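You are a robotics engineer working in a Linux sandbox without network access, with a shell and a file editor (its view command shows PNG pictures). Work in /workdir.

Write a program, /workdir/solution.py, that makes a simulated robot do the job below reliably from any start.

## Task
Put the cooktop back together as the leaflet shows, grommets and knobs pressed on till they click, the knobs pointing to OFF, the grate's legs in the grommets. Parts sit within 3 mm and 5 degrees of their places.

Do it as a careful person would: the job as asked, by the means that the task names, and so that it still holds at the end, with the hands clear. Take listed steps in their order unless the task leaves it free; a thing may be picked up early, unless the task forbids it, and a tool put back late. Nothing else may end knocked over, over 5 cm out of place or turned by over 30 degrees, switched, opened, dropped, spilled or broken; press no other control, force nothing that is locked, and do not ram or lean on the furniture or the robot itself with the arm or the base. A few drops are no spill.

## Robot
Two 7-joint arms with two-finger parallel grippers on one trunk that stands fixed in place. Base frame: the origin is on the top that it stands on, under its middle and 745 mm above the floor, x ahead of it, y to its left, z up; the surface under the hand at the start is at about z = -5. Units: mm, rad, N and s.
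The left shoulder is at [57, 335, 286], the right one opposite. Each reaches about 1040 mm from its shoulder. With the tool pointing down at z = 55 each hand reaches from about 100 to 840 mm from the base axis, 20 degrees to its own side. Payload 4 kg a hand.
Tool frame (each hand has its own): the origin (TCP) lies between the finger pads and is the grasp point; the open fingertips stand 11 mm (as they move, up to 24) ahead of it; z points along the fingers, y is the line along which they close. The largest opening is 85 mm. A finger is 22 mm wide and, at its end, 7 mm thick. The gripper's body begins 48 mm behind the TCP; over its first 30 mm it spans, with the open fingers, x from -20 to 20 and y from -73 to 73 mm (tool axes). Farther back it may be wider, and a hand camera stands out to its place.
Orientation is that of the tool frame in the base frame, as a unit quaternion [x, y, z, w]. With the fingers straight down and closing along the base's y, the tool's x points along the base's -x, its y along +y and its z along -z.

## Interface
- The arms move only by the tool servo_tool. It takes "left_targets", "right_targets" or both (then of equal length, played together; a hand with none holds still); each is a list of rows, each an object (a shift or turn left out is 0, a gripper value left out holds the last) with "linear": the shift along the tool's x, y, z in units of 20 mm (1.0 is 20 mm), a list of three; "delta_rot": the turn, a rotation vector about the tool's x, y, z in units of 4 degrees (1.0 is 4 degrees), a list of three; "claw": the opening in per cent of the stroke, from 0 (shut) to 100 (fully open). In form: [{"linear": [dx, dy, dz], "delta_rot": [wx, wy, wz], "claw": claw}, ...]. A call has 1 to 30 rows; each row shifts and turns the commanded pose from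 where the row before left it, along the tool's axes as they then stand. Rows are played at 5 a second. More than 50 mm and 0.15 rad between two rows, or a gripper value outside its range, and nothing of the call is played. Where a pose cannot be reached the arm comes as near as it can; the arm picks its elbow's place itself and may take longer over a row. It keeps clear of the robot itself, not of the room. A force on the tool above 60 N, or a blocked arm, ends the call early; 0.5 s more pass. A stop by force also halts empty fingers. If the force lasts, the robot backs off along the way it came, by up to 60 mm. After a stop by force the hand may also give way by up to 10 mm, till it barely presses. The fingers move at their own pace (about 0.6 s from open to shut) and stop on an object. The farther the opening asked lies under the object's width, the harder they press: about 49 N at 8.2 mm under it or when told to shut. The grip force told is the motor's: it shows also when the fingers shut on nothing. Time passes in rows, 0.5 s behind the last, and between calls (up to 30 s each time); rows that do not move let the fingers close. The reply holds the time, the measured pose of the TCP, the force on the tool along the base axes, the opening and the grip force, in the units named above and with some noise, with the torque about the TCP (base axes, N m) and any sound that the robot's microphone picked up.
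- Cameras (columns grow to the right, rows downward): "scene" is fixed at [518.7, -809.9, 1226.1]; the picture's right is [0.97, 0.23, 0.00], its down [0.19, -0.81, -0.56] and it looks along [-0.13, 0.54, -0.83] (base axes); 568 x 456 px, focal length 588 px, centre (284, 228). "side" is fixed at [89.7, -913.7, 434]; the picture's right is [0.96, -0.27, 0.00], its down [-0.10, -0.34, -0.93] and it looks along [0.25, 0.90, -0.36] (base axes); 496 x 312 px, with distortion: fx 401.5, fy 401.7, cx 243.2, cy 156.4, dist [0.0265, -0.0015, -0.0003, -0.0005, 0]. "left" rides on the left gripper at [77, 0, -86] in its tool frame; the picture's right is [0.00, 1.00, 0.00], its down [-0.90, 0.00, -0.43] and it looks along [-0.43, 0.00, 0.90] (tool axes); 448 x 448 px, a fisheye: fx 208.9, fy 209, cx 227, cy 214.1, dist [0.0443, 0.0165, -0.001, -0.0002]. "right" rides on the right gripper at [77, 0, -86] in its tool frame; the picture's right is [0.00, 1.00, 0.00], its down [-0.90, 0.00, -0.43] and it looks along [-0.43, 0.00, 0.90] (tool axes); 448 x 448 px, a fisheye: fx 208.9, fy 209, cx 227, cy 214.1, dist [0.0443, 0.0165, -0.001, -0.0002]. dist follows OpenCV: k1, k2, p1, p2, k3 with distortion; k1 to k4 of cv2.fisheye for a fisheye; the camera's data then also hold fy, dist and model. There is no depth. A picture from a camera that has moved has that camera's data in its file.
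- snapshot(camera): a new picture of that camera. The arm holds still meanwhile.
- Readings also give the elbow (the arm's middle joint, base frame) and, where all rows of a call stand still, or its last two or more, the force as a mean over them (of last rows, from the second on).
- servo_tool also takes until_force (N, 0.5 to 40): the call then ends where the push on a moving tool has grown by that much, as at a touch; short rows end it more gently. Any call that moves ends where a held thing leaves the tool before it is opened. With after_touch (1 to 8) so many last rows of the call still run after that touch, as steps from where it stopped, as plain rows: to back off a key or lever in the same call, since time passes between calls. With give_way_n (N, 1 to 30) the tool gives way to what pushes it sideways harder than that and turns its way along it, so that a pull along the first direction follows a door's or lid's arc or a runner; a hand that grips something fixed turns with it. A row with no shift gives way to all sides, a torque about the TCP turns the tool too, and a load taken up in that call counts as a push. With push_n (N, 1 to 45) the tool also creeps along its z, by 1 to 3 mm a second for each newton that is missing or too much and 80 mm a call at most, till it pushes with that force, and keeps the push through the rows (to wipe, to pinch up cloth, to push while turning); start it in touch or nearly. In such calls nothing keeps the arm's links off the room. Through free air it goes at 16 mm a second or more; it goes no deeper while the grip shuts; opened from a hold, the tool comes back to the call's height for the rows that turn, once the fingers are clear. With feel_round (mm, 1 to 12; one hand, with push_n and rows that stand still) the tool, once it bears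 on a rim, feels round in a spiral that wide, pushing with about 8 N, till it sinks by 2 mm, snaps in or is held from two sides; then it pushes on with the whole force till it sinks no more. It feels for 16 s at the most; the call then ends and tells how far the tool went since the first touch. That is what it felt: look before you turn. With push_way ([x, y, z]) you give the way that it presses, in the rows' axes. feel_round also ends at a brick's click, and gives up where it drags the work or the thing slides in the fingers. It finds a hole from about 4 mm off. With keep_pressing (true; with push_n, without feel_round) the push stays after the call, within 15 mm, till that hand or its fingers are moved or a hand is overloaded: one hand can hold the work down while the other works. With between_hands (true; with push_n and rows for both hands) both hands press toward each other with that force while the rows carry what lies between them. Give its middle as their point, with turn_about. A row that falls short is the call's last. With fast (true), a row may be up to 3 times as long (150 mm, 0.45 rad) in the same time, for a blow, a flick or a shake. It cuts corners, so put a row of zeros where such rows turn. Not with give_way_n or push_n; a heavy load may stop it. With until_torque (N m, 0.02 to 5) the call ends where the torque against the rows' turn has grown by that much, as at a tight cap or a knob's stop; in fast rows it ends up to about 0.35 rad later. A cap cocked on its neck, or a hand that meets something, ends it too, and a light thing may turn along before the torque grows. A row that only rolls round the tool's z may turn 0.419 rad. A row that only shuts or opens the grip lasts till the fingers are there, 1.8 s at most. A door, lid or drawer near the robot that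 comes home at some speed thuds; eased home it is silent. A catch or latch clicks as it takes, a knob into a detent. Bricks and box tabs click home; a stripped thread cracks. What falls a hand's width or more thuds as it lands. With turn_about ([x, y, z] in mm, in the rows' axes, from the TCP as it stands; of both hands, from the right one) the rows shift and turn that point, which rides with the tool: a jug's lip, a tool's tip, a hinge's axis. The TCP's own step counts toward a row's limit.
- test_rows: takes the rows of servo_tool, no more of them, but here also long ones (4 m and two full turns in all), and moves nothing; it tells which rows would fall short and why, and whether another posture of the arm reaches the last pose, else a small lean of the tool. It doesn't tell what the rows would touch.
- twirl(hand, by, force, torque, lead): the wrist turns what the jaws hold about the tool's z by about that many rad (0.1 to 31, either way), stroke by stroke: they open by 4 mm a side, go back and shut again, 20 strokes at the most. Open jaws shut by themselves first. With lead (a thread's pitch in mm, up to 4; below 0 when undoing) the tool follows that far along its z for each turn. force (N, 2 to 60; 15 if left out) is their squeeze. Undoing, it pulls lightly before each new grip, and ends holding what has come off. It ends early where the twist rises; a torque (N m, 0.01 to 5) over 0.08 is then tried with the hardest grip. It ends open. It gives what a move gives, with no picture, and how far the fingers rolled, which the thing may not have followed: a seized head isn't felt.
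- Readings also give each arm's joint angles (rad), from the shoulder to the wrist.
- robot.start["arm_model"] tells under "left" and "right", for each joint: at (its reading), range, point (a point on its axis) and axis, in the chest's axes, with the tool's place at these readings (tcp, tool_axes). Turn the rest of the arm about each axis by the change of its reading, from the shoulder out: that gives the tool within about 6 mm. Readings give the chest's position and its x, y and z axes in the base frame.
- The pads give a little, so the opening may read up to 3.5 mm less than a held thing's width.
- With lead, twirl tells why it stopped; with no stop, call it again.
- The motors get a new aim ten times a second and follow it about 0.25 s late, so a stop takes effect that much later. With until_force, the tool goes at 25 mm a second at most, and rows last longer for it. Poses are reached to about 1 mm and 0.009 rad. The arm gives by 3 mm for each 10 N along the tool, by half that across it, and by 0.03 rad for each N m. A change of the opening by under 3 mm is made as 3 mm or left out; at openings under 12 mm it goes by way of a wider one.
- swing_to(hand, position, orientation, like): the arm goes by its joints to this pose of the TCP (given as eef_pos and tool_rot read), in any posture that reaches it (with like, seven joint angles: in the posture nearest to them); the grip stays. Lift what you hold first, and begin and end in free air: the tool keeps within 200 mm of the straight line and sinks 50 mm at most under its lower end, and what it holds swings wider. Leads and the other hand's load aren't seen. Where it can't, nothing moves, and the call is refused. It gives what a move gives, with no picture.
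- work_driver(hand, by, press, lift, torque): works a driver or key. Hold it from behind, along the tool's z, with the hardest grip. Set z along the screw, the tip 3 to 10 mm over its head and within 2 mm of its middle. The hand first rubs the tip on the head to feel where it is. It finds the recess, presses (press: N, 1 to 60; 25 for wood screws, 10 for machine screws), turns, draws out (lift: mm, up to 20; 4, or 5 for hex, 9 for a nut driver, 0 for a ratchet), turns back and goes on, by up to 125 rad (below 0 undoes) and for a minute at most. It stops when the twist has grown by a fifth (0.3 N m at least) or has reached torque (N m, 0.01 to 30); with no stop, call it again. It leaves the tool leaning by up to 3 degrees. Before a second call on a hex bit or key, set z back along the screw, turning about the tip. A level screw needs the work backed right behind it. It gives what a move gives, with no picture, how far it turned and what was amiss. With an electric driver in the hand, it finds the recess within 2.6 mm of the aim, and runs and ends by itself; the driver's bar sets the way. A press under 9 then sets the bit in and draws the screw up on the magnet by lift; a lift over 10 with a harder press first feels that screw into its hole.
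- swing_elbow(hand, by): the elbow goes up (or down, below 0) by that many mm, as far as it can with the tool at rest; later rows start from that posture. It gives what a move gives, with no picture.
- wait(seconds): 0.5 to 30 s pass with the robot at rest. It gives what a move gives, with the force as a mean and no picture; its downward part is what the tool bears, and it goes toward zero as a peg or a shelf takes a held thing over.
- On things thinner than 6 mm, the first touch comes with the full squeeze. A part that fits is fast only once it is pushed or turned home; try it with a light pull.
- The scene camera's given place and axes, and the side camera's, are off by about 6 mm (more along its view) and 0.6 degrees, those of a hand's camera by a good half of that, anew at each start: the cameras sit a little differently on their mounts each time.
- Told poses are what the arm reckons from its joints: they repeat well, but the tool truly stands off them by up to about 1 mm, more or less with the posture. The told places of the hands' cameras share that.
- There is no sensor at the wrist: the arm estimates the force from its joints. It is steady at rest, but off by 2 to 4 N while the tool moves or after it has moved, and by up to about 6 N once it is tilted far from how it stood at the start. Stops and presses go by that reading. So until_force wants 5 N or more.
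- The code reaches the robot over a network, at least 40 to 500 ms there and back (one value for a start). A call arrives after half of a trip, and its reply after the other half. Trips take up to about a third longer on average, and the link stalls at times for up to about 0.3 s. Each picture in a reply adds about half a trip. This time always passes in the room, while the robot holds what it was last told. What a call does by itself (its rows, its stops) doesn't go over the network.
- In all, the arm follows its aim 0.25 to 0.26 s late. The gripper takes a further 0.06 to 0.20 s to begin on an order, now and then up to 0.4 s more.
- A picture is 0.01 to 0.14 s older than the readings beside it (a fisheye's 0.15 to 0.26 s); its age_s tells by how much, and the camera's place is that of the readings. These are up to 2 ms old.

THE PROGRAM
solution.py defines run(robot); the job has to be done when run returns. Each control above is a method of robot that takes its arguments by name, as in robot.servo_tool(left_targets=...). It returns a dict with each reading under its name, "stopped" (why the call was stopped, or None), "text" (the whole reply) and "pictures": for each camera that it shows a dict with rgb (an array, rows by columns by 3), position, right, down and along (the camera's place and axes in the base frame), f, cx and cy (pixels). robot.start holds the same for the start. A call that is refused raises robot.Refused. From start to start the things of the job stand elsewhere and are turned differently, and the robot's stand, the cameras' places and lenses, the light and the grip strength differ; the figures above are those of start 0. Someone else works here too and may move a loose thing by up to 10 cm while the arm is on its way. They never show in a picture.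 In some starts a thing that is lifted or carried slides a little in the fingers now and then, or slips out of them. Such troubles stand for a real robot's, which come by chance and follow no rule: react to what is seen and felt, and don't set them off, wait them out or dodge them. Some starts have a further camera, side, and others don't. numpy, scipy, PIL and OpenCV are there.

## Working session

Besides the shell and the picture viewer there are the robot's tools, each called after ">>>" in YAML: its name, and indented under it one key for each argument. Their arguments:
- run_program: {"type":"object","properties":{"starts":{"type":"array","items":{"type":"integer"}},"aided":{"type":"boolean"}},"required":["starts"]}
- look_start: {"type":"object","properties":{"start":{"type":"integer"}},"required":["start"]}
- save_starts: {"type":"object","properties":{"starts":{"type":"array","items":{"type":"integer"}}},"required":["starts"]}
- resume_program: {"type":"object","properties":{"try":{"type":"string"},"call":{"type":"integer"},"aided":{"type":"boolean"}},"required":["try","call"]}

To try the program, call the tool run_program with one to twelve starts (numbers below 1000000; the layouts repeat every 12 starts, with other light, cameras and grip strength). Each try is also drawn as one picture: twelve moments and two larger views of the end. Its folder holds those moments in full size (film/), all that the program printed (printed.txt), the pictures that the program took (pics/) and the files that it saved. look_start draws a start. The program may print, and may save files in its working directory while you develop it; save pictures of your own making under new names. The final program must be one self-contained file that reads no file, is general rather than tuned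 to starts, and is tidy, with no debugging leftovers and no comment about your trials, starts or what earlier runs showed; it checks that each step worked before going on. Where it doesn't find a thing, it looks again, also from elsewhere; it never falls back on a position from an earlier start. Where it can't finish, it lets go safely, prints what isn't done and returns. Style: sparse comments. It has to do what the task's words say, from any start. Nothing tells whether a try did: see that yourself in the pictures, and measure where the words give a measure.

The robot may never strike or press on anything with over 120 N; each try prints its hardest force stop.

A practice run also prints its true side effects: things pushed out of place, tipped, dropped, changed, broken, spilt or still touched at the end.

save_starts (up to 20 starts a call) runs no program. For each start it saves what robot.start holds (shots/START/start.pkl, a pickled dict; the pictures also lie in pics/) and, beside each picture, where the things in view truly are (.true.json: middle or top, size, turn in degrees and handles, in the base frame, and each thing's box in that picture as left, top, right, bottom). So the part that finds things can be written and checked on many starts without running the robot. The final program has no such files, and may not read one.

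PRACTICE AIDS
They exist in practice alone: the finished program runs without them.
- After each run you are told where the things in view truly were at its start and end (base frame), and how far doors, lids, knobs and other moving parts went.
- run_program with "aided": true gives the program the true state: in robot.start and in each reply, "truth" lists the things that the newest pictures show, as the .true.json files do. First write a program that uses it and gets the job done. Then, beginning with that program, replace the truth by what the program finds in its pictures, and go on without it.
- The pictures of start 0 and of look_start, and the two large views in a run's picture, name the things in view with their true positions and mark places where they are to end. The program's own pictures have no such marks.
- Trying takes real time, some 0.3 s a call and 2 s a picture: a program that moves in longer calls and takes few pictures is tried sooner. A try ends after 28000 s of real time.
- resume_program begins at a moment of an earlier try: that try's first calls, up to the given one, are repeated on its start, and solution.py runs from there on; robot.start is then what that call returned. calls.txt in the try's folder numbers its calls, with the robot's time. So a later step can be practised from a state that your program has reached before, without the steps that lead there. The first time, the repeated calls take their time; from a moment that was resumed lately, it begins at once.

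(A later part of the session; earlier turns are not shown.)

```bash
cd /workdir && ls && cat build.sh && wc -l src/*.py && cat dev/rec.py
```

```text
__pycache__
build.sh
dev
pics
runs
shots
solution.py
src
start0
view
#!/bin/sh
# build.sh [final]
cd /workdir
if [ "$1" = final ]; then cat src/*.py | grep -v '  # dev$' > solution.py; else cat src/*.py $2 dev/rec.py > solution.py; fi
python -m py_compile solution.py && wc -l solution.py
  185 src/aa_geometry.py
   35 src/ab_hand.py
  180 src/b_parts.py
  168 src/c_vision.py
  396 src/d_finding.py
  145 src/e_arm.py
  165 src/f_mover.py
  122 src/g_looking.py
  130 src/h_planning.py
  214 src/i_job.py
 1740 total


# ---- development only
import sys, time, pickle, traceback
_NAMES={'grate grommet':GROMMET,'drip ring':RING,'large burner crown':LARGE_CROWN,'small burner crown':SMALL_CROWN,'large burner cap':LARGE_CAP,'small burner cap':SMALL_CAP,'gas knob':KNOB,'pan grate':GRATE}
_S={'truth':[],'clock':0,'n':0,'lines':[],'job':None}
np.set_printoptions(precision=1,suppress=True,linewidth=200)
_print=print
def print(*a):
    _log('!!',*a); _S.setdefault('said',[]).append(' '.join(map(str,a)))
def _log(*a): _S['lines'].append(f"{_S['n']:4d} {_S['clock']:5.0f} "+' '.join(map(str,a)))
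def _err(kind,pose,axes=np.eye(3)):
    m=apply(pose,kind.height/2*Z); T=[t for t in _S['truth'] or [] if _NAMES.get(t['name']) is kind]
    if not T: return ''
    t=min(T,key=lambda t:norm(m-t['centre']))
    s=f"true{(t['centre']-m)@axes} tilt {t['tilt']}/{tilt_of(pose)/DEG:.0f}"
    if kind.turns<3: s+=f" yaw {(t['yaw']-np.arctan2(pose[1,0],pose[0,0])/DEG+180/kind.turns)%(360/kind.turns)-180/kind.turns:.1f}"
    return s
def note(w,**k):
    o=[w];a=k.get('arm');p=k.get('part');f=k.get('found')
    if w=='candidate':
        if k['score']<.45: return
        o+=[p.kind.name,p.middle,'tilt %.0f'%(tilt_of(p.pose)/DEG),'%.2f'%k['score'],'TAKEN' if k['taken'] else '']
    elif w=='furniture': o+=[k['corner'][:2,3]]+[(x.pose[:2,3],'%.2f'%x.score) for x in(k['leaflet'],k['block']) if x]
    elif w=='explored': _S['job']=j=k['job']; o+=[a.mount*[1,1,1,573,573,573,1,1] for a in j.arms]+[apply(j.scene.hob,(0,-25,-45)),[x.name for x in j.scene.missing()]]
    elif w=='plan':
        _S['plan']=q=k['plan'];_S['when']=_rng.choice(_FAULTS) if _rng.random()<_P(q.part.kind) else None;yl=lambda P:'yaw %.0f lean %.0f'%(np.arctan2(-P[0,1],P[1,1])/DEG,np.arcsin(P[2,0])/DEG)
        o=['=====',q.part.kind.name,q.part.middle,q.arm.side,yl(q.part.pose@q.grip.pose),'->',yl(q.goal@q.grip.pose),'open',q.opening,'cost %.1f'%q.cost,'' if q.way is Z else 'SLANT']
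    elif w=='hob': d=f.pose@inv(k['scene'].hob); o+=['%.2f/%.2f'%(f.score,f.seen),np.round(apply(d,k['seat'][:3,3])-k['seat'][:3,3],2).tolist(),'%.2f'%(turn_of(d)[2]/DEG)]
    else:
        if a: o+=[f'w {a.opening} g {a.grip_force} F{a.force}',a.sounds,str(a.stopped or '')[:30]]
        if 'height' in k: o+=['h %.1f'%k['height']]
        P=a.pose@k['held'] if 'held' in k else p.pose if p else None; ax=a.pose[:3,:3] if 'held' in k else np.eye(3)
        if f: o+=['fit %.2f/%.2f'%(f.score,f.seen),(apply(f.pose,p.kind.height/2*Z)-apply(P,p.kind.height/2*Z))@ax,turn_of(f.pose@inv(P))@ax/DEG]
        if p: o+=[_err(p.kind,f.pose if w=='confirm' else P,ax)]
        o+=[f'{x}={v}' for x,v in k.items() if x not in('arm','part','found','held','height')]
    _log(*o)
_rng=np.random.default_rng(0)
_P=globals().get('_P',lambda kind:0); _FAULTS=globals().get('_FAULTS',['swing'])
def _fault(robot,n,k):
    q=_S.get('plan')
    if not q or not _S['when'] or not q.holds() or n!='swing_to': return None
    a=q.arm;last=norm(np.subtract(k['position'],(q.goal@inv(q.held))[:3,3])[:2])<5
    if not last and (_S['when']=='late' or _rng.random()<.5): return None
    d=(np.array(k['position'])-a.pose[:3,3])*(_rng.uniform(.1,1) if _S['when']=='swing' else _rng.uniform(.75,1))@a.pose[:3,:3]
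    t=turn_of(inv(a.pose)@frame(turn=Rotation.from_quat(k['orientation']).as_rotvec()))*.5
    m=int(np.clip(max(norm(d)/25,norm(t)/.14)+1,3,30));_S['when']=None;_S['faults']=_S.get('faults',[])+[q.part.kind]
    rows=[{'linear':(d@frame(turn=t*i/m)[:3,:3]/m/20).tolist(),'delta_rot':(t/m/4/DEG).tolist()} for i in range(m)];rows[-2]['claw']=(q.grip.width+10)/.85
    robot.servo_tool(**{a.side+'_targets':rows});r=robot.servo_tool(**{a.side+'_targets':[{'claw':q.part.kind.squeeze/.85}]})
    return {**r,'stopped':'INJECTED'}
def _verdict(job):
    T=_S['all'];bad=[]
    for kind,place in STEPS:
        m=apply(job.scene.hob,np.add(place,kind.height/2*Z));c=[t for t in T if _NAMES.get(t['name']) is kind]
        t=min(c,key=lambda t:norm(m-t['centre']),default=None)
        if not t or norm(m-t['centre'])>2.8 or t['tilt']>4: bad.append((kind.name,t and t['centre'],t and t['tilt']))
    return bad[:2] or 'ALL SEATED'
_run = run
def run(robot):
    class Rec:
        def __init__(s): s.start=robot.start; s.Refused=robot.Refused; s.last=robot.start; s.log=[]
        def __getattr__(s,n):
            def f(**k):
                _S['n']+=1
                r=_fault(robot,n,k) or getattr(robot,n)(**k)
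                if r.get('truth'): _S['truth']=_S['all']=r['truth']
                if n=='snapshot': s.log.append((k['camera'],r['pictures'][k['camera']],{**{a:b for a,b in s.last.items() if a not in('pictures','truth')},'n':_S['n']},r.get('truth')))
                elif 'clock' in r:
                    s.last=r; _S['clock']=r['clock']
                    if r.get("heard") not in (None,"snap") or (r.get("stopped") and "it sank" not in r["stopped"] and ('until_force' not in k or 'as was asked' not in r['stopped'])): _log('  >>',n,r.get('heard'),r.get('stopped'))
                return r
            return f
    r=Rec(); t0=time.time()
    global _rng; _rng=np.random.default_rng(int(abs(sum(robot.start['left_eef_pos'])*10))+int(robot.start['pictures']['left']['rgb'].sum())%9973)
    try: _run(r)
    finally:
        pickle.dump((robot.start,r.log),open('rec.pkl','wb')); open('log.txt','w').write('\n'.join(_S['lines'])+'\n')
        if _S.get('all') and _S['job']: _S['all']=robot.snapshot(camera='scene')['truth']; _print(_verdict(_S['job']))
        _print(len(_S.get('said',[]))-1,'setbacks;',_S.get('said',[''])[-1][:70], 'cpu %.0f real %.0f'%(time.process_time(),time.time()-t0))
```

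```bash
cd /workdir && cat src/d_finding.py
```

```text
# ---------------------------------------------------------------- finding things

PLAIN, LIKELY, POSSIBLE = 0.8, 0.62, 0.52


def median_of_seen(stack):
    stack = np.sort(stack, axis=0)
    count = np.isfinite(stack).sum(0, keepdims=True)
    return sum(np.take_along_axis(stack, i, 0)[0] for i in ((count - 1) // 2, count // 2)) / 2


class Map:
    """The edges that the views agree on in a level plane, as complex gradients."""

    def __init__(self, views, middle, size, screens=Solid(), pitch=2.5):
        self.pitch, self.shape = pitch, [int(side / pitch / 6) * 6 for side in size]
        self.corner = np.array(middle) - np.r_[self.shape, 0] * pitch / 2
        points = self.corner + pitch * np.dstack([*np.indices(self.shape), np.zeros(self.shape)])
        coarse, stack = points[1::3, 1::3], []
        for view in views:
            seen = view.shows(coarse.reshape(-1, 3), screens).reshape(coarse.shape[:2])
            seen &= unit(view.eye - coarse)[..., 2] > 0.55
            if seen.any():
                seen = np.kron(seen, np.ones((3, 3), bool))
                tones = sample(np.dstack([view.tones['dark'], view.tones['grey']]),
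                               view.project(points))
                tones[..., 0] = 0.6 * np.log(np.maximum(tones[..., 0], 0) + 0.08)
                tones -= np.percentile(tones[seen], 65, axis=0)
                stack.append(np.where(seen[..., None], tones, np.nan))
        tones = median_of_seen(np.array(stack or [np.zeros((*self.shape, 2))]))
        slopes = [cv2.GaussianBlur(np.nan_to_num(np.gradient(tones, axis=i)), (0, 0), 1.0)
                  for i in (0, 1)]
        slopes = slopes[0] + 1j * slopes[1]
        slopes /= np.abs(slopes) + 0.05
        dark, grey = (np.fft.fft2(slopes[..., i]) for i in (0, 1))
        self.spectra = {'dark': dark, 'bright': -dark, 'grey': grey, 'warm': -grey,
                        'any': np.fft.fft2((slopes ** 2 / (np.abs(slopes) + 1e-6)).sum(-1))}

    def cells(self, offsets):
        return tuple((np.round(offsets[:, :2] / self.pitch).astype(int) % self.shape).T)

    def response(self, points, outward, tone):
        """How well an outline matches, for each cell that its origin may lie on."""
        kernel, directions = np.zeros(self.shape, complex), unit(outward[:, :2]) @ (1, 1j)
        np.add.at(kernel, self.cells(points), directions ** (2 if tone == 'any' else 1))
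        return np.fft.ifft2(self.spectra[tone] * np.fft.fft2(kernel).conj()).real / len(points)

    def search(self, layers, yaws, count=1, apart=12.0):
        """The poses in the plane at which layers of (shape, tone) match best."""
        outlines = [(*shape.outline(3000 * Z, 3), tone) for shape, tone in layers]
        best, best_yaw = np.zeros(self.shape), np.zeros(self.shape)
        for yaw in yaws:
            turn = frame(turn=yaw * Z)
            score = np.mean([self.response(apply(turn, points), apply(turn, outward), tone)
                             for points, outward, tone in outlines], axis=0)
            best_yaw[score > best] = yaw
            best = np.maximum(best, score)
        poses = []
        while len(poses) < count and best.max() > 0.1:
            i, j = np.unravel_index(best.argmax(), best.shape)
            poses.append(frame(self.corner + self.pitch * np.array([i, j, 0]), best_yaw[i, j] * Z))
            cv2.circle(best, (int(j), int(i)), int(apart / self.pitch), 0, -1)
        return poses


def best_of(fits, least=0.0):
    return max((f for f in fits if f.score > least), key=lambda f: f.score, default=None)


def locate_hob(views):
    plane = Map(views, (*WORK_MIDDLE, PLATE_HEIGHT - 5), WORK_SIZE, pitch=5)
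    guesses = plane.search([(WELLS, 'dark'), (HOB_CASE, 'grey')], circle(72), count=3, apart=30)
    found = best_of((fit([(OPENINGS, 'dark')], guess, views, LEVEL, (8, 6, 4, 3))
                     for guess in guesses), 0.28)
    if not found:
        return None

    def redness(pose):
        marks = apply(pose, (OFF_MARKS[:, None] + np.mgrid[-6:7:2, -6:7:2, :1].T.reshape(-1, 3))
                      .reshape(-1, 3))
        colours = [sample(v.rgb, v.project(marks))[v.shows(marks)] for v in views]
        return sum((c @ (1, -2, 1)).max(initial=0) for c in colours)

    found.pose = max((found.pose, found.pose @ frame(turn=PI * Z)), key=redness)
    return found


def nearest_views(views, place, screens, count=5):
    """The nearest views that show a place from different directions."""
    chosen = []
    for view in sorted(views, key=lambda v: norm(v.eye - place)):
        way = unit(view.eye - place)
        if (way[2] > 0.5 and len(chosen) < count
                and all(norm(way - unit(other.eye - place)) > 0.1 for other in chosen)
                and view.shows(place[None], screens)[0]):
            chosen.append(view)
    return chosen


def tumbled_poses(kind, tone, views, place, span, screens):
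    """For each tilt, the likeliest poses of a part that lies within a span of a place."""
    def cast(eye, points):
        return eye + (points - eye) * (eye[2] - place[2]) / (eye[2] - points[:, 2:])

    spots = place + np.mgrid[-span:span:1.5, -span:span:1.5, -6:22:2].reshape(3, -1).T
    planes = [Map([view], place, [2 * (span + kind.radius) + 50] * 2, screens, 1.5) for view in views]
    cells = [plane.cells(cast(view.eye, spots) - plane.corner) for view, plane in zip(views, planes)]
    for tilt in np.linspace(0, PI, 11):
        found = []
        for yaw, spin in itertools.product(circle(1 + round(16 * np.sin(tilt))),
                                           (0, PI / 2) if kind is KNOB else (0,)):
            pose = frame(place, yaw * Z) @ frame(turn=tilt * X) @ frame(-kind.height / 2 * Z, spin * Z)
            score = 0
            for view, plane, at in zip(views, planes, cells):
                points, outward = kind.shape.at(pose).outline(view.eye, 3)
                score = score + plane.response(cast(view.eye, points) - place, outward, tone)[at]
            found.append((score.max(), frame(spots[score.argmax()] - place) @ pose))
        yield from (pose for _, pose in sorted(found, key=lambda f: f[0])[-2:])


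def turned_to_pointer(pose, views):
    """Turns a knob's pose about its axis until the pointer lies on the white stripe."""
    stripes = np.array([[(x, y, 27) for y in range(6, 15, 2)] for x in (-4.5, 0, 4.5)])

    def contrast(trial):
        light = np.array([sample(v.tones['dark'], v.project(apply(trial, stripes))) for v in views])
        return (light[:, 1] - np.maximum(light[:, 0], light[:, 2])).mean()

    return max((pose @ frame(turn=yaw * Z) for yaw in circle(90)), key=contrast)


def darkness(place, views, radii=(5, 20)):
    """How much darker the first of two circles round a place is than the second."""
    around = np.c_[np.cos(circle(24)), np.sin(circle(24)), np.zeros(24)]
    first, second = ([sample(view.tones['dark'], view.project(place + radius * around)) + 0.02
                      for view in views] for radius in radii)
    return np.log(np.percentile(second, 25, axis=1) / np.mean(first, axis=1)).mean()


class Scene:
    """Where everything stands."""

    def __init__(self, robot_base):
        self.robot_base = robot_base
        self.hob = frame(PLATE_HEIGHT * Z)
        self.untouched = True
        self.loose, self.mounted, self.found_empty, self.block_seats = [], [], [], []
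        self.candidates = {}
        self.leaflet = self.block = self.off_table = Solid()
        self.furniture = NOT_YET_SEEN

    @property
    def level(self):
        return self.hob[2, 3] - PLATE_HEIGHT

    def things(self, without=None):
        return HOB.at(self.hob) + self.block + union(
            (part.kind.walls or part.kind.shape).at(part.pose)
            for part in self.loose + self.mounted if part is not without)

    def loose_parts(self, kind):
        """The loose parts of a kind; any that lies on the cooktop has to go first."""
        parts = [part for part in self.loose if part.kind is kind]
        return [part for part in parts if self.over(HOB_CASE, part.middle)] or parts

    def over(self, solid, place):
        return (place[2] > self.hob[2, 3] - 15
                and solid.at(self.hob).covers(place + 100 * Z, place[None])[0])

    def table(self):
        return TABLE.at(frame(self.level * Z))

    def screens(self, height):
        """What may hide a thing at that height."""
        return self.leaflet + (HOB_CASE.at(self.hob) if height < self.hob[2, 3] - 10 else Solid())

    def missing(self):
        return (Counter(kind for kind, _ in STEPS)
                - Counter(part.kind for part in self.loose + self.mounted))

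    def find_hob(self, views):
        found = locate_hob(views)
        if found:
            self.hob = found.pose
        return found is not None

    def find_furniture(self, views):
        def plane(screens, height=0, pitch=5):
            return Map(views, (*WORK_MIDDLE, self.level + height), WORK_SIZE,
                       (case + screens).grown(4), pitch)

        case = HOB_CASE.at(self.hob)
        corners = plane(Solid()).search([(TABLE_CORNER, 'warm'), (TABLE_CORNER, 'bright')],
                                        np.arange(-16, 16, 0.5) * DEG)
        if not corners:
            return False
        self.off_table = OFF_TABLE.at(corners[0])
        guesses = plane(self.off_table).search([(LEAFLET_FOOT, 'grey')],
                                               np.arange(-30, 30, 1.5) * DEG, 3, 30)
        leaflet = best_of((fit([(LEAFLET_SHEET, 'grey')], guess, views, FLAT, (10, 6, 4, 3), case)
                           for guess in guesses), 0.15)
        if not leaflet:
            return False
        self.leaflet = LEAFLET.at(leaflet.pose)
        self.furniture = self.leaflet.grown(4) + WALL_AND_COUNTER.at(corners[0])
        guesses = plane(self.off_table + self.leaflet, 13, 2.5).search(BLOCK_LOOKS, circle(72)[:36], 3)
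        block = best_of((fit(BLOCK_LOOKS, raised(guess, -13), views, FLAT, (3, 2, 2))
                         for guess in guesses), 0.25)
        if block:
            self.block = BLOCK.at(block.pose)
            self.block_seats = [block.pose @ frame((*at, 6)) for at in BLOCK_HOLES]
        note('furniture', corner=corners[0], leaflet=leaflet, block=block)  # dev
        return True

    def fit_hob(self, guess, views, clutter=Solid(), pivot=None):
        grommets = union(part.solid for part in self.mounted if part.kind is GROMMET)
        others = union(part.solid for part in self.mounted if part.kind is not GROMMET)
        clutter = (clutter + others.at(guess @ inv(self.hob))).grown(1.5)
        return fit([(OPENINGS + grommets.at(inv(self.hob)), 'dark')], guess, views,
                   BARELY, (4, 3, 2, 2), clutter, pivot)

    def move_hob(self, pose):
        for part in self.mounted:
            part.pose = pose @ inv(self.hob) @ part.pose
        self.hob = pose

    def shows_seated(self, part, views, tolerance):
        if not views:
            return False
        found = fit([(shape, 'any') for shape, _ in part.kind.looks()], part.pose, views, FLAT, (2, 2))
        note('mounted', part=part, found=found)  # dev
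        return found.score > 0.35 and gap(found.pose, part.pose) < tolerance

    def layers(self, part):
        """On the plate nothing bright stands out, and in a well nothing dark."""
        layers = part.kind.looks(part.pose)
        if self.over(HOB_CASE if part.kind.shiny else WELLS, part.middle):
            return [(shape, 'any') for shape, _ in layers]
        return layers

    def barely_shows(self, part):
        """A grommet on the black floor of a well is little more than a dark spot."""
        return (part.kind is GROMMET and part.middle[2] < self.hob[2, 3] + 4
                and self.over(WELLS, part.middle))

    def refit(self, part, views, freedom=FLAT, reaches=(5, 3, 2)):
        screens = self.screens(part.middle[2])
        if part.kind is not GRATE:
            views = nearest_views(views, part.middle, screens)
        if not views:
            return Fit(part.pose, 0)
        pose, layers, on_hob = part.pose, self.layers(part), self.over(HOB_CASE, part.middle)
        clutter = screens + union(other.solid for other in self.loose + self.mounted
                                  if other is not part and (other.kind.clicks or not on_hob)).grown(1.5)
        if part.kind is KNOB and pose[2, 2] > 0.8:
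            pose = fit(layers[:1], pose, views, freedom, reaches, clutter).pose
            pose, reaches = turned_to_pointer(pose, views), (2, 2)
        found = fit(layers, pose, views, freedom, reaches, clutter)
        fitted = Part(part.kind, found.pose)
        if self.barely_shows(fitted):
            found.score += np.clip(darkness(fitted.middle - 4 * Z, views), 0, 0.3)
        if part.kind.turns > 2 and part.stands:
            found.pose = found.pose @ frame(turn=-turn_of(inv(pose) @ found.pose) * Z)
        return found

    def floor_under(self, place):
        if self.over(HOB_CASE, place):
            return np.r_[place[:2], self.hob[2, 3] - 9 * self.over(WELLS, place)]
        return np.r_[place[:2], self.level]

    def unlikeliness(self, part):
        """How much better than usual a part has to fit to be believed in this pose."""
        kind, tilt = part.kind, tilt_of(part.pose) / DEG
        doubt = (tilt > 0.5) * (0.15 if self.untouched and tilt > 40 else 0.04)
        if kind is GRATE or (tilt < 5 and any(gap(seat, part.pose) < 3 for seat in self.block_seats)):
            return doubt
        others = self.things(part) + self.robot_base
        foot = np.r_[part.middle[:2], part.solid.lowest()]
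        rise = foot[2] - self.floor_under(part.middle)[2]
        room = others.clearance(as_balls([part.middle], 0), 100)
        overlap = -others.clearance(as_balls(part.solid.edges(6)[0], 0))
        if room < 1 or rise > 45 or tilt > max(kind.tilts) + 70:
            return 1
        if rise > 3 or min(abs(tilt - stable) for stable in kind.tilts) > 25:
            doubt += 0.05 if room < kind.radius + 8 else 0.2
        if kind is GROMMET:
            floats = rise > 3 and others.clearance(as_balls([foot], 0)) > 5
            doubt += 0.3 * (floats or self.over(HUBS, part.middle))
            # The shadow under a crown looks much like a grommet.
            doubt += 0.2 * any(other.kind.shiny and norm(other.middle - part.middle) < other.kind.radius + 9
                               for other in self.loose)
        return (doubt + max(0.1 * (-rise - 2), 0.05 * (overlap - 2.5), 0)
                + 0.05 * sum(norm(part.middle - place) < 15 for place in self.found_empty))

    def settle(self, part, views):
        """Finds out how a part rests near its present place, and how well that fits."""
        def consider(poses, freedom, reaches=(5, 3, 2), handicap=0.0):
            for pose in poses:
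                part.pose = pose
                found = self.refit(part, views, freedom, reaches)
                part.pose = found.pose
                doubt = self.unlikeliness(part) + handicap + 0.05 * (freedom is FREE and part.stands)
                if found.trust - doubt > best.score:
                    best.pose, best.score = found.pose, found.trust - doubt

        kind, floor, best = part.kind, self.floor_under(part.middle), Fit(part.pose, -np.inf)
        consider([part.pose], FLAT)
        consider([kind.resting(floor, yaw, tilt) for tilt in kind.tilts if kind.waist
                  for yaw in circle(8 if tilt % 180 else 1)], FLAT)
        consider([seat for seat in self.block_seats
                  if kind is GROMMET and norm(seat[:3, 3] - floor) < 15], FLAT)
        consider([kind.resting(floor)], LEVEL, handicap=0.05)
        if kind is GRATE and best.score < 0.8:
            for moves in (GRATE_TIPPINGS, GRATE_LOOKALIKES):
                consider(best.pose @ moves, FREE, (10, 6, 4, 2))
        elif kind is not GRATE and best.score < 0.85:
            part.pose = kind.resting(floor, 0, 180)
            screens, span = self.screens(floor[2]), 45 if self.over(HOB_CASE, floor) else 15
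            near = nearest_views(views, part.middle, screens, 4)
            if len(near) > 1:
                consider(tumbled_poses(kind, self.layers(part)[0][1], near, part.middle, span, screens),
                         FREE, (3, 2, 2))
                consider([best.pose @ frame(2 * kind.waist * Z, PI * X)], FREE)
        for _ in range(2):
            consider([best.pose], FREE)
        part.pose = best.pose
        return best.score

    def forget(self, *parts):
        self.loose = [part for part in self.loose if part not in parts]
        self.found_empty += [part.middle for part in parts]

    def forget_moved(self, views):
        """Drops the parts that are no longer where they were, and returns them."""
        fits = {part: self.refit(part, views) for part in self.loose if not self.barely_shows(part)}
        gone = [part for part, found in fits.items() if found.seen > 0.7 and found.score < 0.35]
        self.forget(*gone)
        return gone

    def guesses(self, views, floor, middle, size):
        planes = {}
        for kind, count in self.missing().items():
            height = BAR_HEIGHT if kind is GRATE else kind.height if kind.shiny else 12
            if height not in planes:
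                planes[height] = Map(views, (*middle[:2], floor + height), size,
                                     self.screens(floor).grown(2)
                                     + self.off_table.at(frame((floor + height - self.level) * Z)))
            yaws = circle(144)[:72] if kind is GRATE else [0]
            for pose in planes[height].search(kind.looks()[:1], yaws, count + 4, 1.2 * kind.radius):
                yield Part(kind, raised(pose, -height))

    def guesses_in_well(self, views, well):
        """The darkest spot may be a grommet, and a dark band is the wall of a drip ring."""
        views = nearest_views(views, well, Solid())
        if len(views) > 2:
            spots = [well + (radius * np.cos(angle), radius * np.sin(angle), -4)
                     for radius in range(25, 46, 5) for angle in circle(48)]
            yield Part(GROMMET, frame(max(spots, key=lambda spot: darkness(spot, views)) - 5 * Z))
            RING in self.missing() and note('band', value=darkness(well, views, (48.5, 33)))  # dev
            if darkness(well, views, (48.5, 33)) > 0.19:
                self.candidates[Part(RING, frame(well - 9.5 * Z))] = LIKELY

    def is_new(self, part):
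        return part.kind in self.missing() and all(
            norm(part.middle - other.middle) > 0.7 * (part.kind.radius + other.kind.radius)
            for other in self.loose + [p for p in self.mounted if p.kind is part.kind or p.kind.clicks]
            if GRATE not in (part.kind, other.kind))

    def adopt(self, guesses, views):
        """Takes guesses that fit well as the missing parts, the plain cases first."""
        before = set(self.candidates)  # dev
        for part in sorted(guesses, key=lambda guess: -self.refit(guess, views).trust):
            if self.is_new(part):
                self.candidates[part] = self.settle(part, views)
                self.accept(PLAIN)
        self.accept(LIKELY)
        for part in sorted(set(self.candidates) - before, key=self.candidates.get, reverse=True):  # dev
            note('candidate', part=part, score=self.candidates[part], taken=part in self.loose)  # dev

    def accept(self, least):
        for part in sorted(self.candidates, key=self.candidates.get, reverse=True):
            if self.candidates[part] >= least and self.is_new(part):
                self.loose.append(part)

    def find_on_table(self, views):
        self.adopt(self.guesses(views, self.level, WORK_MIDDLE, WORK_SIZE), views)

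    def find_near(self, views, place):
        guesses = [*self.guesses(views, self.level, place, (600, 600))]
        if norm(place - self.hob[:3, 3]) < 300:
            spots = apply(self.hob, np.mgrid[-140:141:70, -105:60:78, :1].reshape(3, -1).T)
            guesses += self.guesses(views, self.hob[2, 3], self.hob[:3, 3], (500, 500))
            guesses += [Part(kind, frame(spot)) for kind in self.missing() if kind.waist for spot in spots]
            for at in BURNERS:
                guesses += self.guesses_in_well(views, apply(self.hob, (*at, 0)))
        self.adopt(guesses, views)
```

```bash
cd /workdir && cat src/g_looking.py src/h_planning.py src/i_job.py
```

```text
# ---------------------------------------------------------------- looking around

class Explorer(Mover):
    """Finds things with the hand cameras."""

    def __init__(self, robot):
        super().__init__(robot)
        self.bearings = itertools.count(0, 0.6)
        self.setbacks = Counter()

    def survey(self, middle):
        """Views of the whole table, from other places each time."""
        views, shift = [], 50 * np.sin(3 * next(self.bearings))
        spots = [(450, 160), (450, 390), (450, 620), (190, 620), (190, 390), (190, 130)]
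        for arm, (x, aside) in itertools.product(sorted(self.arms[::-1], key=self.rests), spots):
            if aside < 500 or arm.sign > 0:
                spot = np.array([x + shift, middle + arm.sign * aside + shift, 0])
                views += self.look_from(arm, spot + 420 * Z, spot)
        return views

    def measure_hob(self, views):
        """Calibrates both cameras on the bare cooktop, whose height is felt with the fingers."""
        def calibrated(guess, height_doubt):
            first, second = (calibrate([view for view in near if view.mount is arm.mount],
                                       guess, height_doubt) for arm in self.arms)
            return frame((second[:3, 3] - first[:3, 3]) / 2) @ first

        scene, middle = self.scene, self.scene.hob[:3, 3]
        for arm, (i, yaw) in itertools.product(self.arms, enumerate(circle(4) + 0.4)):
            eye = middle + frame(turn=yaw * Z)[:3, :3] @ (70 * (-1) ** i, 0, 210 + 40 * (i % 2))
            views += self.look_from(arm, eye, middle, yaw + np.linspace(-0.6, 0.6, 7))
        near = [view for view in views if norm((view.eye - middle)[:2]) < 330]
        scene.hob = calibrated(scene.hob, 10)
        arm, height = self.touch(apply(scene.hob, (0, -40, 0)), 18)
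        note('touched', arm=arm, height=height)  # dev
        arm.shift(40 * Z, 8)
        if abs(height) < 5:
            scene.hob = calibrated(raised(scene.hob, height), 1e-3)

    def explore(self):
        views = [self.view(arm, self.robot.start['pictures'][arm.side]) for arm in self.arms]
        for arm in self.arms:
            arm.shift(max(0, 335 - arm.pose[2, 3]) * Z, 30)
            views.append(self.look(arm))
        scene = self.scene
        for _ in range(2):
            views += self.survey(scene.hob[1, 3] if scene.find_hob(views) else WORK_MIDDLE[1])
            if scene.find_hob(views) and scene.find_furniture(views):
                break
        else:
            raise Setback('the cooktop and its leaflet were not found within reach')
        self.measure_hob(views)
        scene.find_furniture(views)
        scene.find_on_table(views)
        scene.accept(POSSIBLE)
        scene.untouched = False
        note('explored', job=self)  # dev

    def look_around(self, place, height=230.0, spread=90.0):
        """Views of a place from four sides, which are other ones each time."""
        views, bearing = [], next(self.bearings)
        for arm in sorted(self.arms, key=lambda a: abs(place[1] - a.shoulder[1]) + 400 * self.rests(a)):
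            for angle in circle(4) + bearing:
                eye = place + (spread * np.cos(angle), spread * np.sin(angle), height)
                eye[0] = np.clip(eye[0], 140, 600)
                views += self.look_from(arm, eye, place)
            if len(views) > 1:
                break
        return views

    def search_near(self, place):
        scene = self.scene
        if scene.missing():
            place = np.r_[place[:2], scene.level]
            views = self.look_around(place, 270)
            scene.forget_moved(views)
            scene.find_near(views, place)

    def search(self, places):
        """Looks for the missing parts: near these places, on the cooktop, everywhere, under its rim."""
        scene = self.scene
        scene.candidates.clear()
        for place in (*places, scene.hob[:3, 3]):
            self.search_near(place)
        if scene.missing():
            views = self.survey(scene.hob[1, 3])
            scene.forget_moved(views)
            scene.find_on_table(views)
        for place in apply(scene.hob, BESIDE_HOB):
            self.search_near(place)
        scene.accept(POSSIBLE)

    def confirm(self, part, views):
        """Updates a part's place from fresh views; searches anew if anything has been moved."""
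        gone = self.scene.forget_moved(views)
        if gone:
            self.search([other.middle for other in gone])
            raise Setback(f'a {gone[0].kind.name} was no longer in its place')
        found = self.scene.refit(part, views)
        note('confirm', part=part, found=found)  # dev
        if found.seen < 0.2 or self.scene.barely_shows(part):
            return
        if found.score > 0.45:
            part.pose = found.pose
        elif not self.setbacks[part]:
            if self.scene.settle(part, self.look_around(part.middle)) < POSSIBLE:
                self.scene.forget(part)
            raise Setback('it did not lie as expected')

    def recheck_hob(self):
        """Follows the cooktop if it has been pushed, and returns the views taken of it."""
        scene = self.scene
        views = self.look_around(scene.hob[:3, 3], 280)
        anew = locate_hob(views)
        guesses = [scene.hob, anew.pose] if anew else [scene.hob]
        found = best_of((scene.fit_hob(guess, views) for guess in guesses if views), 0.5)
        if found:
            note('hob', found=found, scene=scene, seat=scene.hob)  # dev
            scene.move_hob(found.pose)
        return views


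# ---------------------------------------------------------------- choosing grips

HIGH_LOOK, LOW_LOOK, HOVER = 85.0, 24.0, 24.0
SIDEWAYS = [side + off for side in (0, PI) for off in (-0.5, 0, 0.5)]


@dataclass
class Transfer:
    arm: Arm
    part: Part
    grip: Grip
    opening: float
    way: np.ndarray          # how the hand moves for each mm that it rises from the part's place
    goal: np.ndarray         # the part's pose at the end
    cost: float
    held: np.ndarray = None  # the part's pose in the tool frame, while it is gripped

    @property
    def carried(self):
        return self.arm.pose @ self.held

    def backed_off(self, lift):
        return frame(lift * self.way) @ self.part.pose @ self.grip.pose

    def load(self):
        return as_balls(self.part.kind.shape.at(self.held).edges(12)[0], 1)

    def holds(self):
        squeeze, width = self.part.kind.squeeze, self.grip.width
        return (self.held is not None and self.arm.grip_force > (3 if squeeze else 15)
                and max(squeeze, 0.6 * width - 1.5) + 0.4 < self.arm.opening < 1.25 * width + 3)


class Planner(Explorer):
    """Decides which hand takes a part, and how."""

    def plan(self, arm, part, options, goals, limit):
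        """The best way for an arm to bring a part to one of the goals, if it costs under limit."""
        def crowded(pose, opening, groups, way=Z):
            balls = swept(balls_at(pose, hand_balls(opening)), way, (0, 20, 45, HIGH_LOOK))
            return sum(crowding(solid.clearance(balls, 2 * wanted), wanted) for solid, wanted in groups)

        def approach(pose, width):
            """Cost, opening and way: from above, or else along the fingers, as under the rim."""
            for way, extra in ((Z, 0), (pose[:3, 2] / pose[2, 2], 3)):
                if case.clearance(swept(outline, way, (20, 30)), 1) > -0.5:
                    cost, opening = min((narrow + crowded(pose, width + more, at_part, way), width + more)
                                        for more, narrow in ((16, 0), (7, 0.5)))
                    if cost < np.inf and self.reach(arm, frame(HIGH_LOOK * way) @ pose)[1] < np.inf:
                        return cost + extra, opening, way
            return np.inf, width, Z

        def reachable(poses, most_slope):
            costs = np.full(len(poses), np.inf)
            fair = (poses[:, 2, 2] < -0.2) & (np.abs(poses[:, 2, 1]) < most_slope)
            if fair.any():
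                costs[fair] = self.reach_from_above(arm, poses[fair], HIGH_LOOK)
            return costs + 3 * np.abs(poses[:, 2, 1])

        def placing(pose, width):
            key = (width, *np.round(pose[:3].ravel(), 2))
            if key not in known:
                known[key] = np.mean([crowded(raised(pose, 3.5), width + more, at_goal)
                                      for more in (0, 9)])
            return known[key]

        scene, known, best = self.scene, {}, None
        fixed = [(self.surroundings(arm), 20), (scene.table(), 1)]
        at_part, at_goal = (fixed + [(scene.things(part), wanted)] for wanted in (5, 1))
        case, outline = HOB_CASE.at(scene.hob), as_balls(part.solid.edges(8)[0], 0)
        taking = reachable(part.pose @ [grip.pose for grip in options], 0.65)
        taking += [grip.cost + 0.4 * self.rests(arm) for grip in options]
        for i in np.argsort(taking):
            grip = options[i]
            if taking[i] >= limit:
                break
            cost, opening, way = approach(part.pose @ grip.pose, grip.width)
            if taking[i] + cost >= limit:
                continue
            costs = taking[i] + cost + reachable(goals @ grip.pose, 0.13)
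            for k in np.argsort(costs):
                if costs[k] >= limit:
                    break
                total = costs[k] + placing(goals[k] @ grip.pose, grip.width)
                if total < limit:
                    best, limit = Transfer(arm, part, grip, opening, way, goals[k], total), total
        return best

    def best_transfer(self, parts, options, goals, limit=np.inf):
        best = None
        for part, arm in itertools.product(parts, self.arms):
            best = self.plan(arm, part, options, np.array(goals), best.cost if best else limit) or best
        return best

    def free_spots(self, part, count=4):
        scene = self.scene
        around = scene.things(part) + scene.furniture + scene.off_table + scene.robot_base
        spots = np.mgrid[260:560:40, -460:700:40, :1].reshape(3, -1).T + scene.level * Z
        room = np.array([around.clearance(as_balls([spot + 10 * Z], part.kind.radius), 110)
                         for spot in spots])
        way = norm(spots - part.middle, axis=1) + norm(spots - scene.hob[:3, 3], axis=1)
        chosen = []
        for i in np.argsort(0.08 * way - room):
            if (room[i] > 10 and norm(spots[i] - part.middle) > 50
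                    and all(norm(spots[i] - spot) > 130 for spot in chosen)):
                chosen.append(spots[i])
        return chosen[:count]

    def rearrangement(self, part):
        """A transfer to a free spot that leaves the part as upright as can be."""
        spots, options = self.free_spots(part), part.kind.grips + part.waist_grips()
        best, limit = None, np.inf
        for tilt in part.kind.tilts if spots else ():
            rests = [part.kind.resting(spot, yaw, tilt)
                     for spot in spots for yaw in (SIDEWAYS if tilt % 180 else [0])]
            goals = [rest @ frame(turn=spin * Z) for rest in rests for spin in circle(24)]
            plan = self.best_transfer([part], options, goals, limit - tilt / 15)
            if plan:
                best, limit = plan, plan.cost + tilt / 15
        return best

    def making_room(self, parts):
        """A rearrangement of one of these parts, or else of a part next to them."""
        balls = as_balls([part.middle for part in parts], parts[0].kind.radius)
        neighbours = [other for other in self.scene.loose
                      if other not in parts and other.solid.clearance(balls) < 40]
        neighbours.sort(key=lambda other: other.solid.clearance(balls))
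        return next(filter(None, map(self.rearrangement, parts + neighbours)), None)


# ---------------------------------------------------------------- the job

ATTEMPTS = 15


class Job(Planner):

    def take(self, plan):
        arm, part, grip = plan.arm, plan.part, plan.grip
        note('plan', plan=plan)  # dev
        arm.set_opening(plan.opening)
        self.go(arm, plan.backed_off(HIGH_LOOK))
        self.confirm(part, [self.look(arm)])
        arm.slide(plan.backed_off(LOW_LOOK), 5, until_force=15)
        self.confirm(part, [self.look(arm)])
        goal = part.pose @ grip.pose
        lift = arm.aim[2, 3] - goal[2, 3]
        arm.slide(plan.backed_off(lift))
        arm.centre_on(plan.backed_off(lift), fingertip(grip.width) * Z, 0.6)
        arm.shift(-lift * plan.way, 3, until_force=10)
        if gap(arm.pose, goal) > 2.5:
            self.failed.append((arm, arm.posture))
            raise Setback('the hand did not get down to it')
        error = (goal[:3, 3] - arm.pose[:3, 3]) @ goal[:3, :3]
        plan.held = frame(error * (1, 0, 1)) @ inv(grip.pose)
        self.scene.loose.remove(part)
        arm.close_on(grip.width, part.kind.squeeze)
        note('gripped', arm=arm, part=part, held=plan.held)  # dev
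        if not plan.holds():
            self.failed.append((arm, arm.posture))
            self.scene.forget(part)
            raise Setback('the fingers did not close on it')
        arm.shift(10 * plan.way, 4)
        arm.shift(50 * plan.way, 10)
        if not self.check_hold(plan, self.look(arm)) and part.kind is GRATE:
            raise Setback('it shifted in the fingers')

    def check_hold(self, plan, view):
        """Makes sure that the part is still held, and tells whether the view shows just how."""
        arm, kind = plan.arm, plan.part.kind
        if not plan.holds():
            raise Setback('it slipped out of the fingers')
        note('held', arm=arm, part=plan.part, held=plan.held)  # dev
        if kind not in (RING, GRATE):
            return False
        pivot = arm.pose @ frame((fingertip(plan.grip.width) - 4) * Z)
        found = best_of((fit(kind.looks(), raised(plan.carried, -slide), [view], IN_FINGERS,
                             (5, 3, 2, 2), pivot=pivot) for slide in (0, 4)), 0.6)
        note('sag', arm=arm, part=plan.part, held=plan.held, found=found)  # dev
        if found:
            plan.held = inv(arm.pose) @ found.pose
        return found is not None

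    def release(self, plan, way=Z):
        plan.held = None
        plan.arm.set_opening(max(plan.grip.width + 9, plan.arm.opening + 4))
        plan.arm.shift(HOVER * way, 6)

    def set_down(self, plan, pose):
        """Sets the part down in a pose, or else gently wherever the hand is."""
        arm = plan.arm
        try:
            self.go(arm, raised(pose @ inv(plan.held), 35), plan.load())
        except Setback as setback:
            print(f'Setting the {plan.part.kind.name} down on the spot: {setback}')
        floor = min(self.scene.level, plan.part.kind.shape.at(pose).lowest())
        arm.shift((floor - plan.part.kind.shape.at(plan.carried).lowest() - 1) * Z, 2, until_force=7)
        note('down', arm=arm, part=plan.part, held=plan.held)  # dev
        self.release(plan)

    def insert(self, plan, seat):
        """Lowers the part into its seat and tells whether it went all the way in."""
        arm, part, scene, kind = plan.arm, plan.part, self.scene, plan.part.kind
        view = self.look(arm)
        self.check_hold(plan, view)
        found = scene.fit_hob(scene.hob, [view], kind.shape.at(plan.carried), plan.goal)
        note('hob', found=found, scene=scene, seat=plan.goal)  # dev
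        if found.seen > 0.25 and found.score < 0.3:
            return False
        target = (found.pose if found.score > 0.8 else scene.hob) @ seat

        def height():
            return plan.carried[2, 3] - target[2, 3]

        goal, allowed = target @ inv(plan.held), 6 if kind is RING else 3.5
        arm.slide(raised(goal, kind.entry + 7), 8)
        arm.centre_on(goal, plan.held[:3, 3], 0.35)
        arm.shift(-(height() + 8) * Z, 1.5, until_force=7)
        note('touch', arm=arm, part=part, held=plan.held, height=height())  # dev
        if height() > allowed and plan.holds():
            arm.push_down(10, feel_round=4)
            note('felt', arm=arm, part=part, held=plan.held, height=height())  # dev
        if kind is KNOB and height() < 7 and plan.holds():
            arm.push_down(45, rows=10)
            note('pushed', arm=arm, part=part, held=plan.held, height=height())  # dev
        if plan.holds() and (height() < allowed + 1 or arm.clicked):
            return True
        arm.slide(raised(goal, kind.entry + HOVER), 4)
        return False

    def press(self, part):
        """Presses a part home with the closed fingers."""
        arm, _ = self.touch(apply(part.pose, part.kind.height * Z), part.kind.entry + 10, part)
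        for force in (25, 45):
            if not arm.clicked:
                arm.push_down(force, rows=10)
                note('pressed', arm=arm, part=part, height=_)  # dev
        arm.shift(HOVER * Z, 6)
        if not arm.clicked:
            raise Setback('it did not click')

    def mount(self, kind, place, awkward):
        """Makes one move toward mounting a part: into its seat, or to where it is easier to take."""
        scene = self.scene
        if not scene.loose_parts(kind):
            self.search([])
        parts = scene.loose_parts(kind)
        if not parts:
            raise Setback('none was found')
        seats = [scene.hob @ frame(place, yaw * Z) for yaw in circle(kind.turns)]
        direct = self.best_transfer(parts, kind.grips, seats)
        awkward = awkward or not direct or scene.barely_shows(direct.part)
        plan = (self.making_room(parts) if awkward else None) or direct
        if not plan:
            scene.forget(*parts)
            self.search([part.middle for part in parts])
            raise Setback('the hands cannot get at it')
        arm = plan.arm
        try:
            self.take(plan)
            if plan is not direct:
                self.set_down(plan, plan.goal)
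                self.search([arm.pose[:3, 3], plan.part.middle])
                return
            self.go(arm, raised(plan.goal @ inv(plan.held), kind.entry + HOVER), plan.load())
            arm.sounds = ''
            seat = inv(scene.hob) @ plan.goal
            if not (self.insert(plan, seat) or self.insert(plan, seat)):
                self.failed.append((arm, arm.posture))
                raise Setback('it did not go into its seat')
        except Setback:
            self.recover(plan)
            raise
        self.release(plan)
        self.secure(arm, Part(kind, plan.goal))

    def secure(self, arm, part):
        """Checks that a placed part sits in its seat, and presses it home if it has yet to click."""
        scene, kind = self.scene, part.kind
        locked = kind.clicks and arm.clicked
        scene.mounted.append(part)
        arm.shift(40 * Z, 12)
        if not (scene.shows_seated(part, [self.look(arm)], 2)
                or scene.shows_seated(part, self.recheck_hob(), 3) or locked):
            scene.mounted.remove(part)
            self.search([part.middle])
            scene.loose = [other for other in scene.loose if norm(other.middle - part.middle) > 3]
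            if kind not in scene.missing():
                raise Setback('it did not stay in its seat')
            scene.mounted.append(part)
        if kind.clicks and not locked:
            scene.loose.append(scene.mounted.pop())
            self.press(part)
            scene.mounted.append(scene.loose.pop())

    def recover(self, plan):
        """Frees the hand after a setback and finds the part again."""
        arm, place = plan.arm, plan.arm.pose[:3, 3]
        note('recover', arm=arm, place=place)  # dev
        self.setbacks[plan.part] += 1
        if self.setbacks[plan.part] > 2:
            self.scene.forget(plan.part)
        arm.read(self.robot.wait(seconds=0.5))
        if plan.holds():
            self.set_down(plan, frame(25 * unit(plan.way - Z)) @ plan.part.pose)
            self.search([arm.pose[:3, 3], place])
            self.recheck_hob()
            return
        if plan.held is not None:
            self.release(plan, plan.way)
        if arm.pose[2, 3] < self.scene.level + 100:
            arm.shift(HOVER * plan.way, 6)
        self.search([place, plan.part.middle])

    def assemble(self):
        self.explore()
        for done, (kind, place) in enumerate(STEPS):
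            for attempt in range(ATTEMPTS):
                try:
                    self.mount(kind, place, awkward=attempt in (5, 10))
                except Setback as setback:
                    print(f'Setback with the {kind.name}: {setback}.')
                if len(self.scene.mounted) > done:
                    break
            else:
                raise Setback(f'the {kind.name} could not be mounted')

    def clear_hands(self):
        for arm in self.arms:
            try:
                self.park(arm)
            except Setback:
                arm.shift(100 * Z, until_force=15)


def run(robot):
    job = Job(robot)
    try:
        job.assemble()
        print('The cooktop is assembled.')
    except Setback as setback:
        left = STEPS[len(job.scene.mounted):]
        print(f'Stopped: {setback}. Not mounted: {", ".join(kind.name for kind, _ in left)}.')
    job.clear_hands()
```

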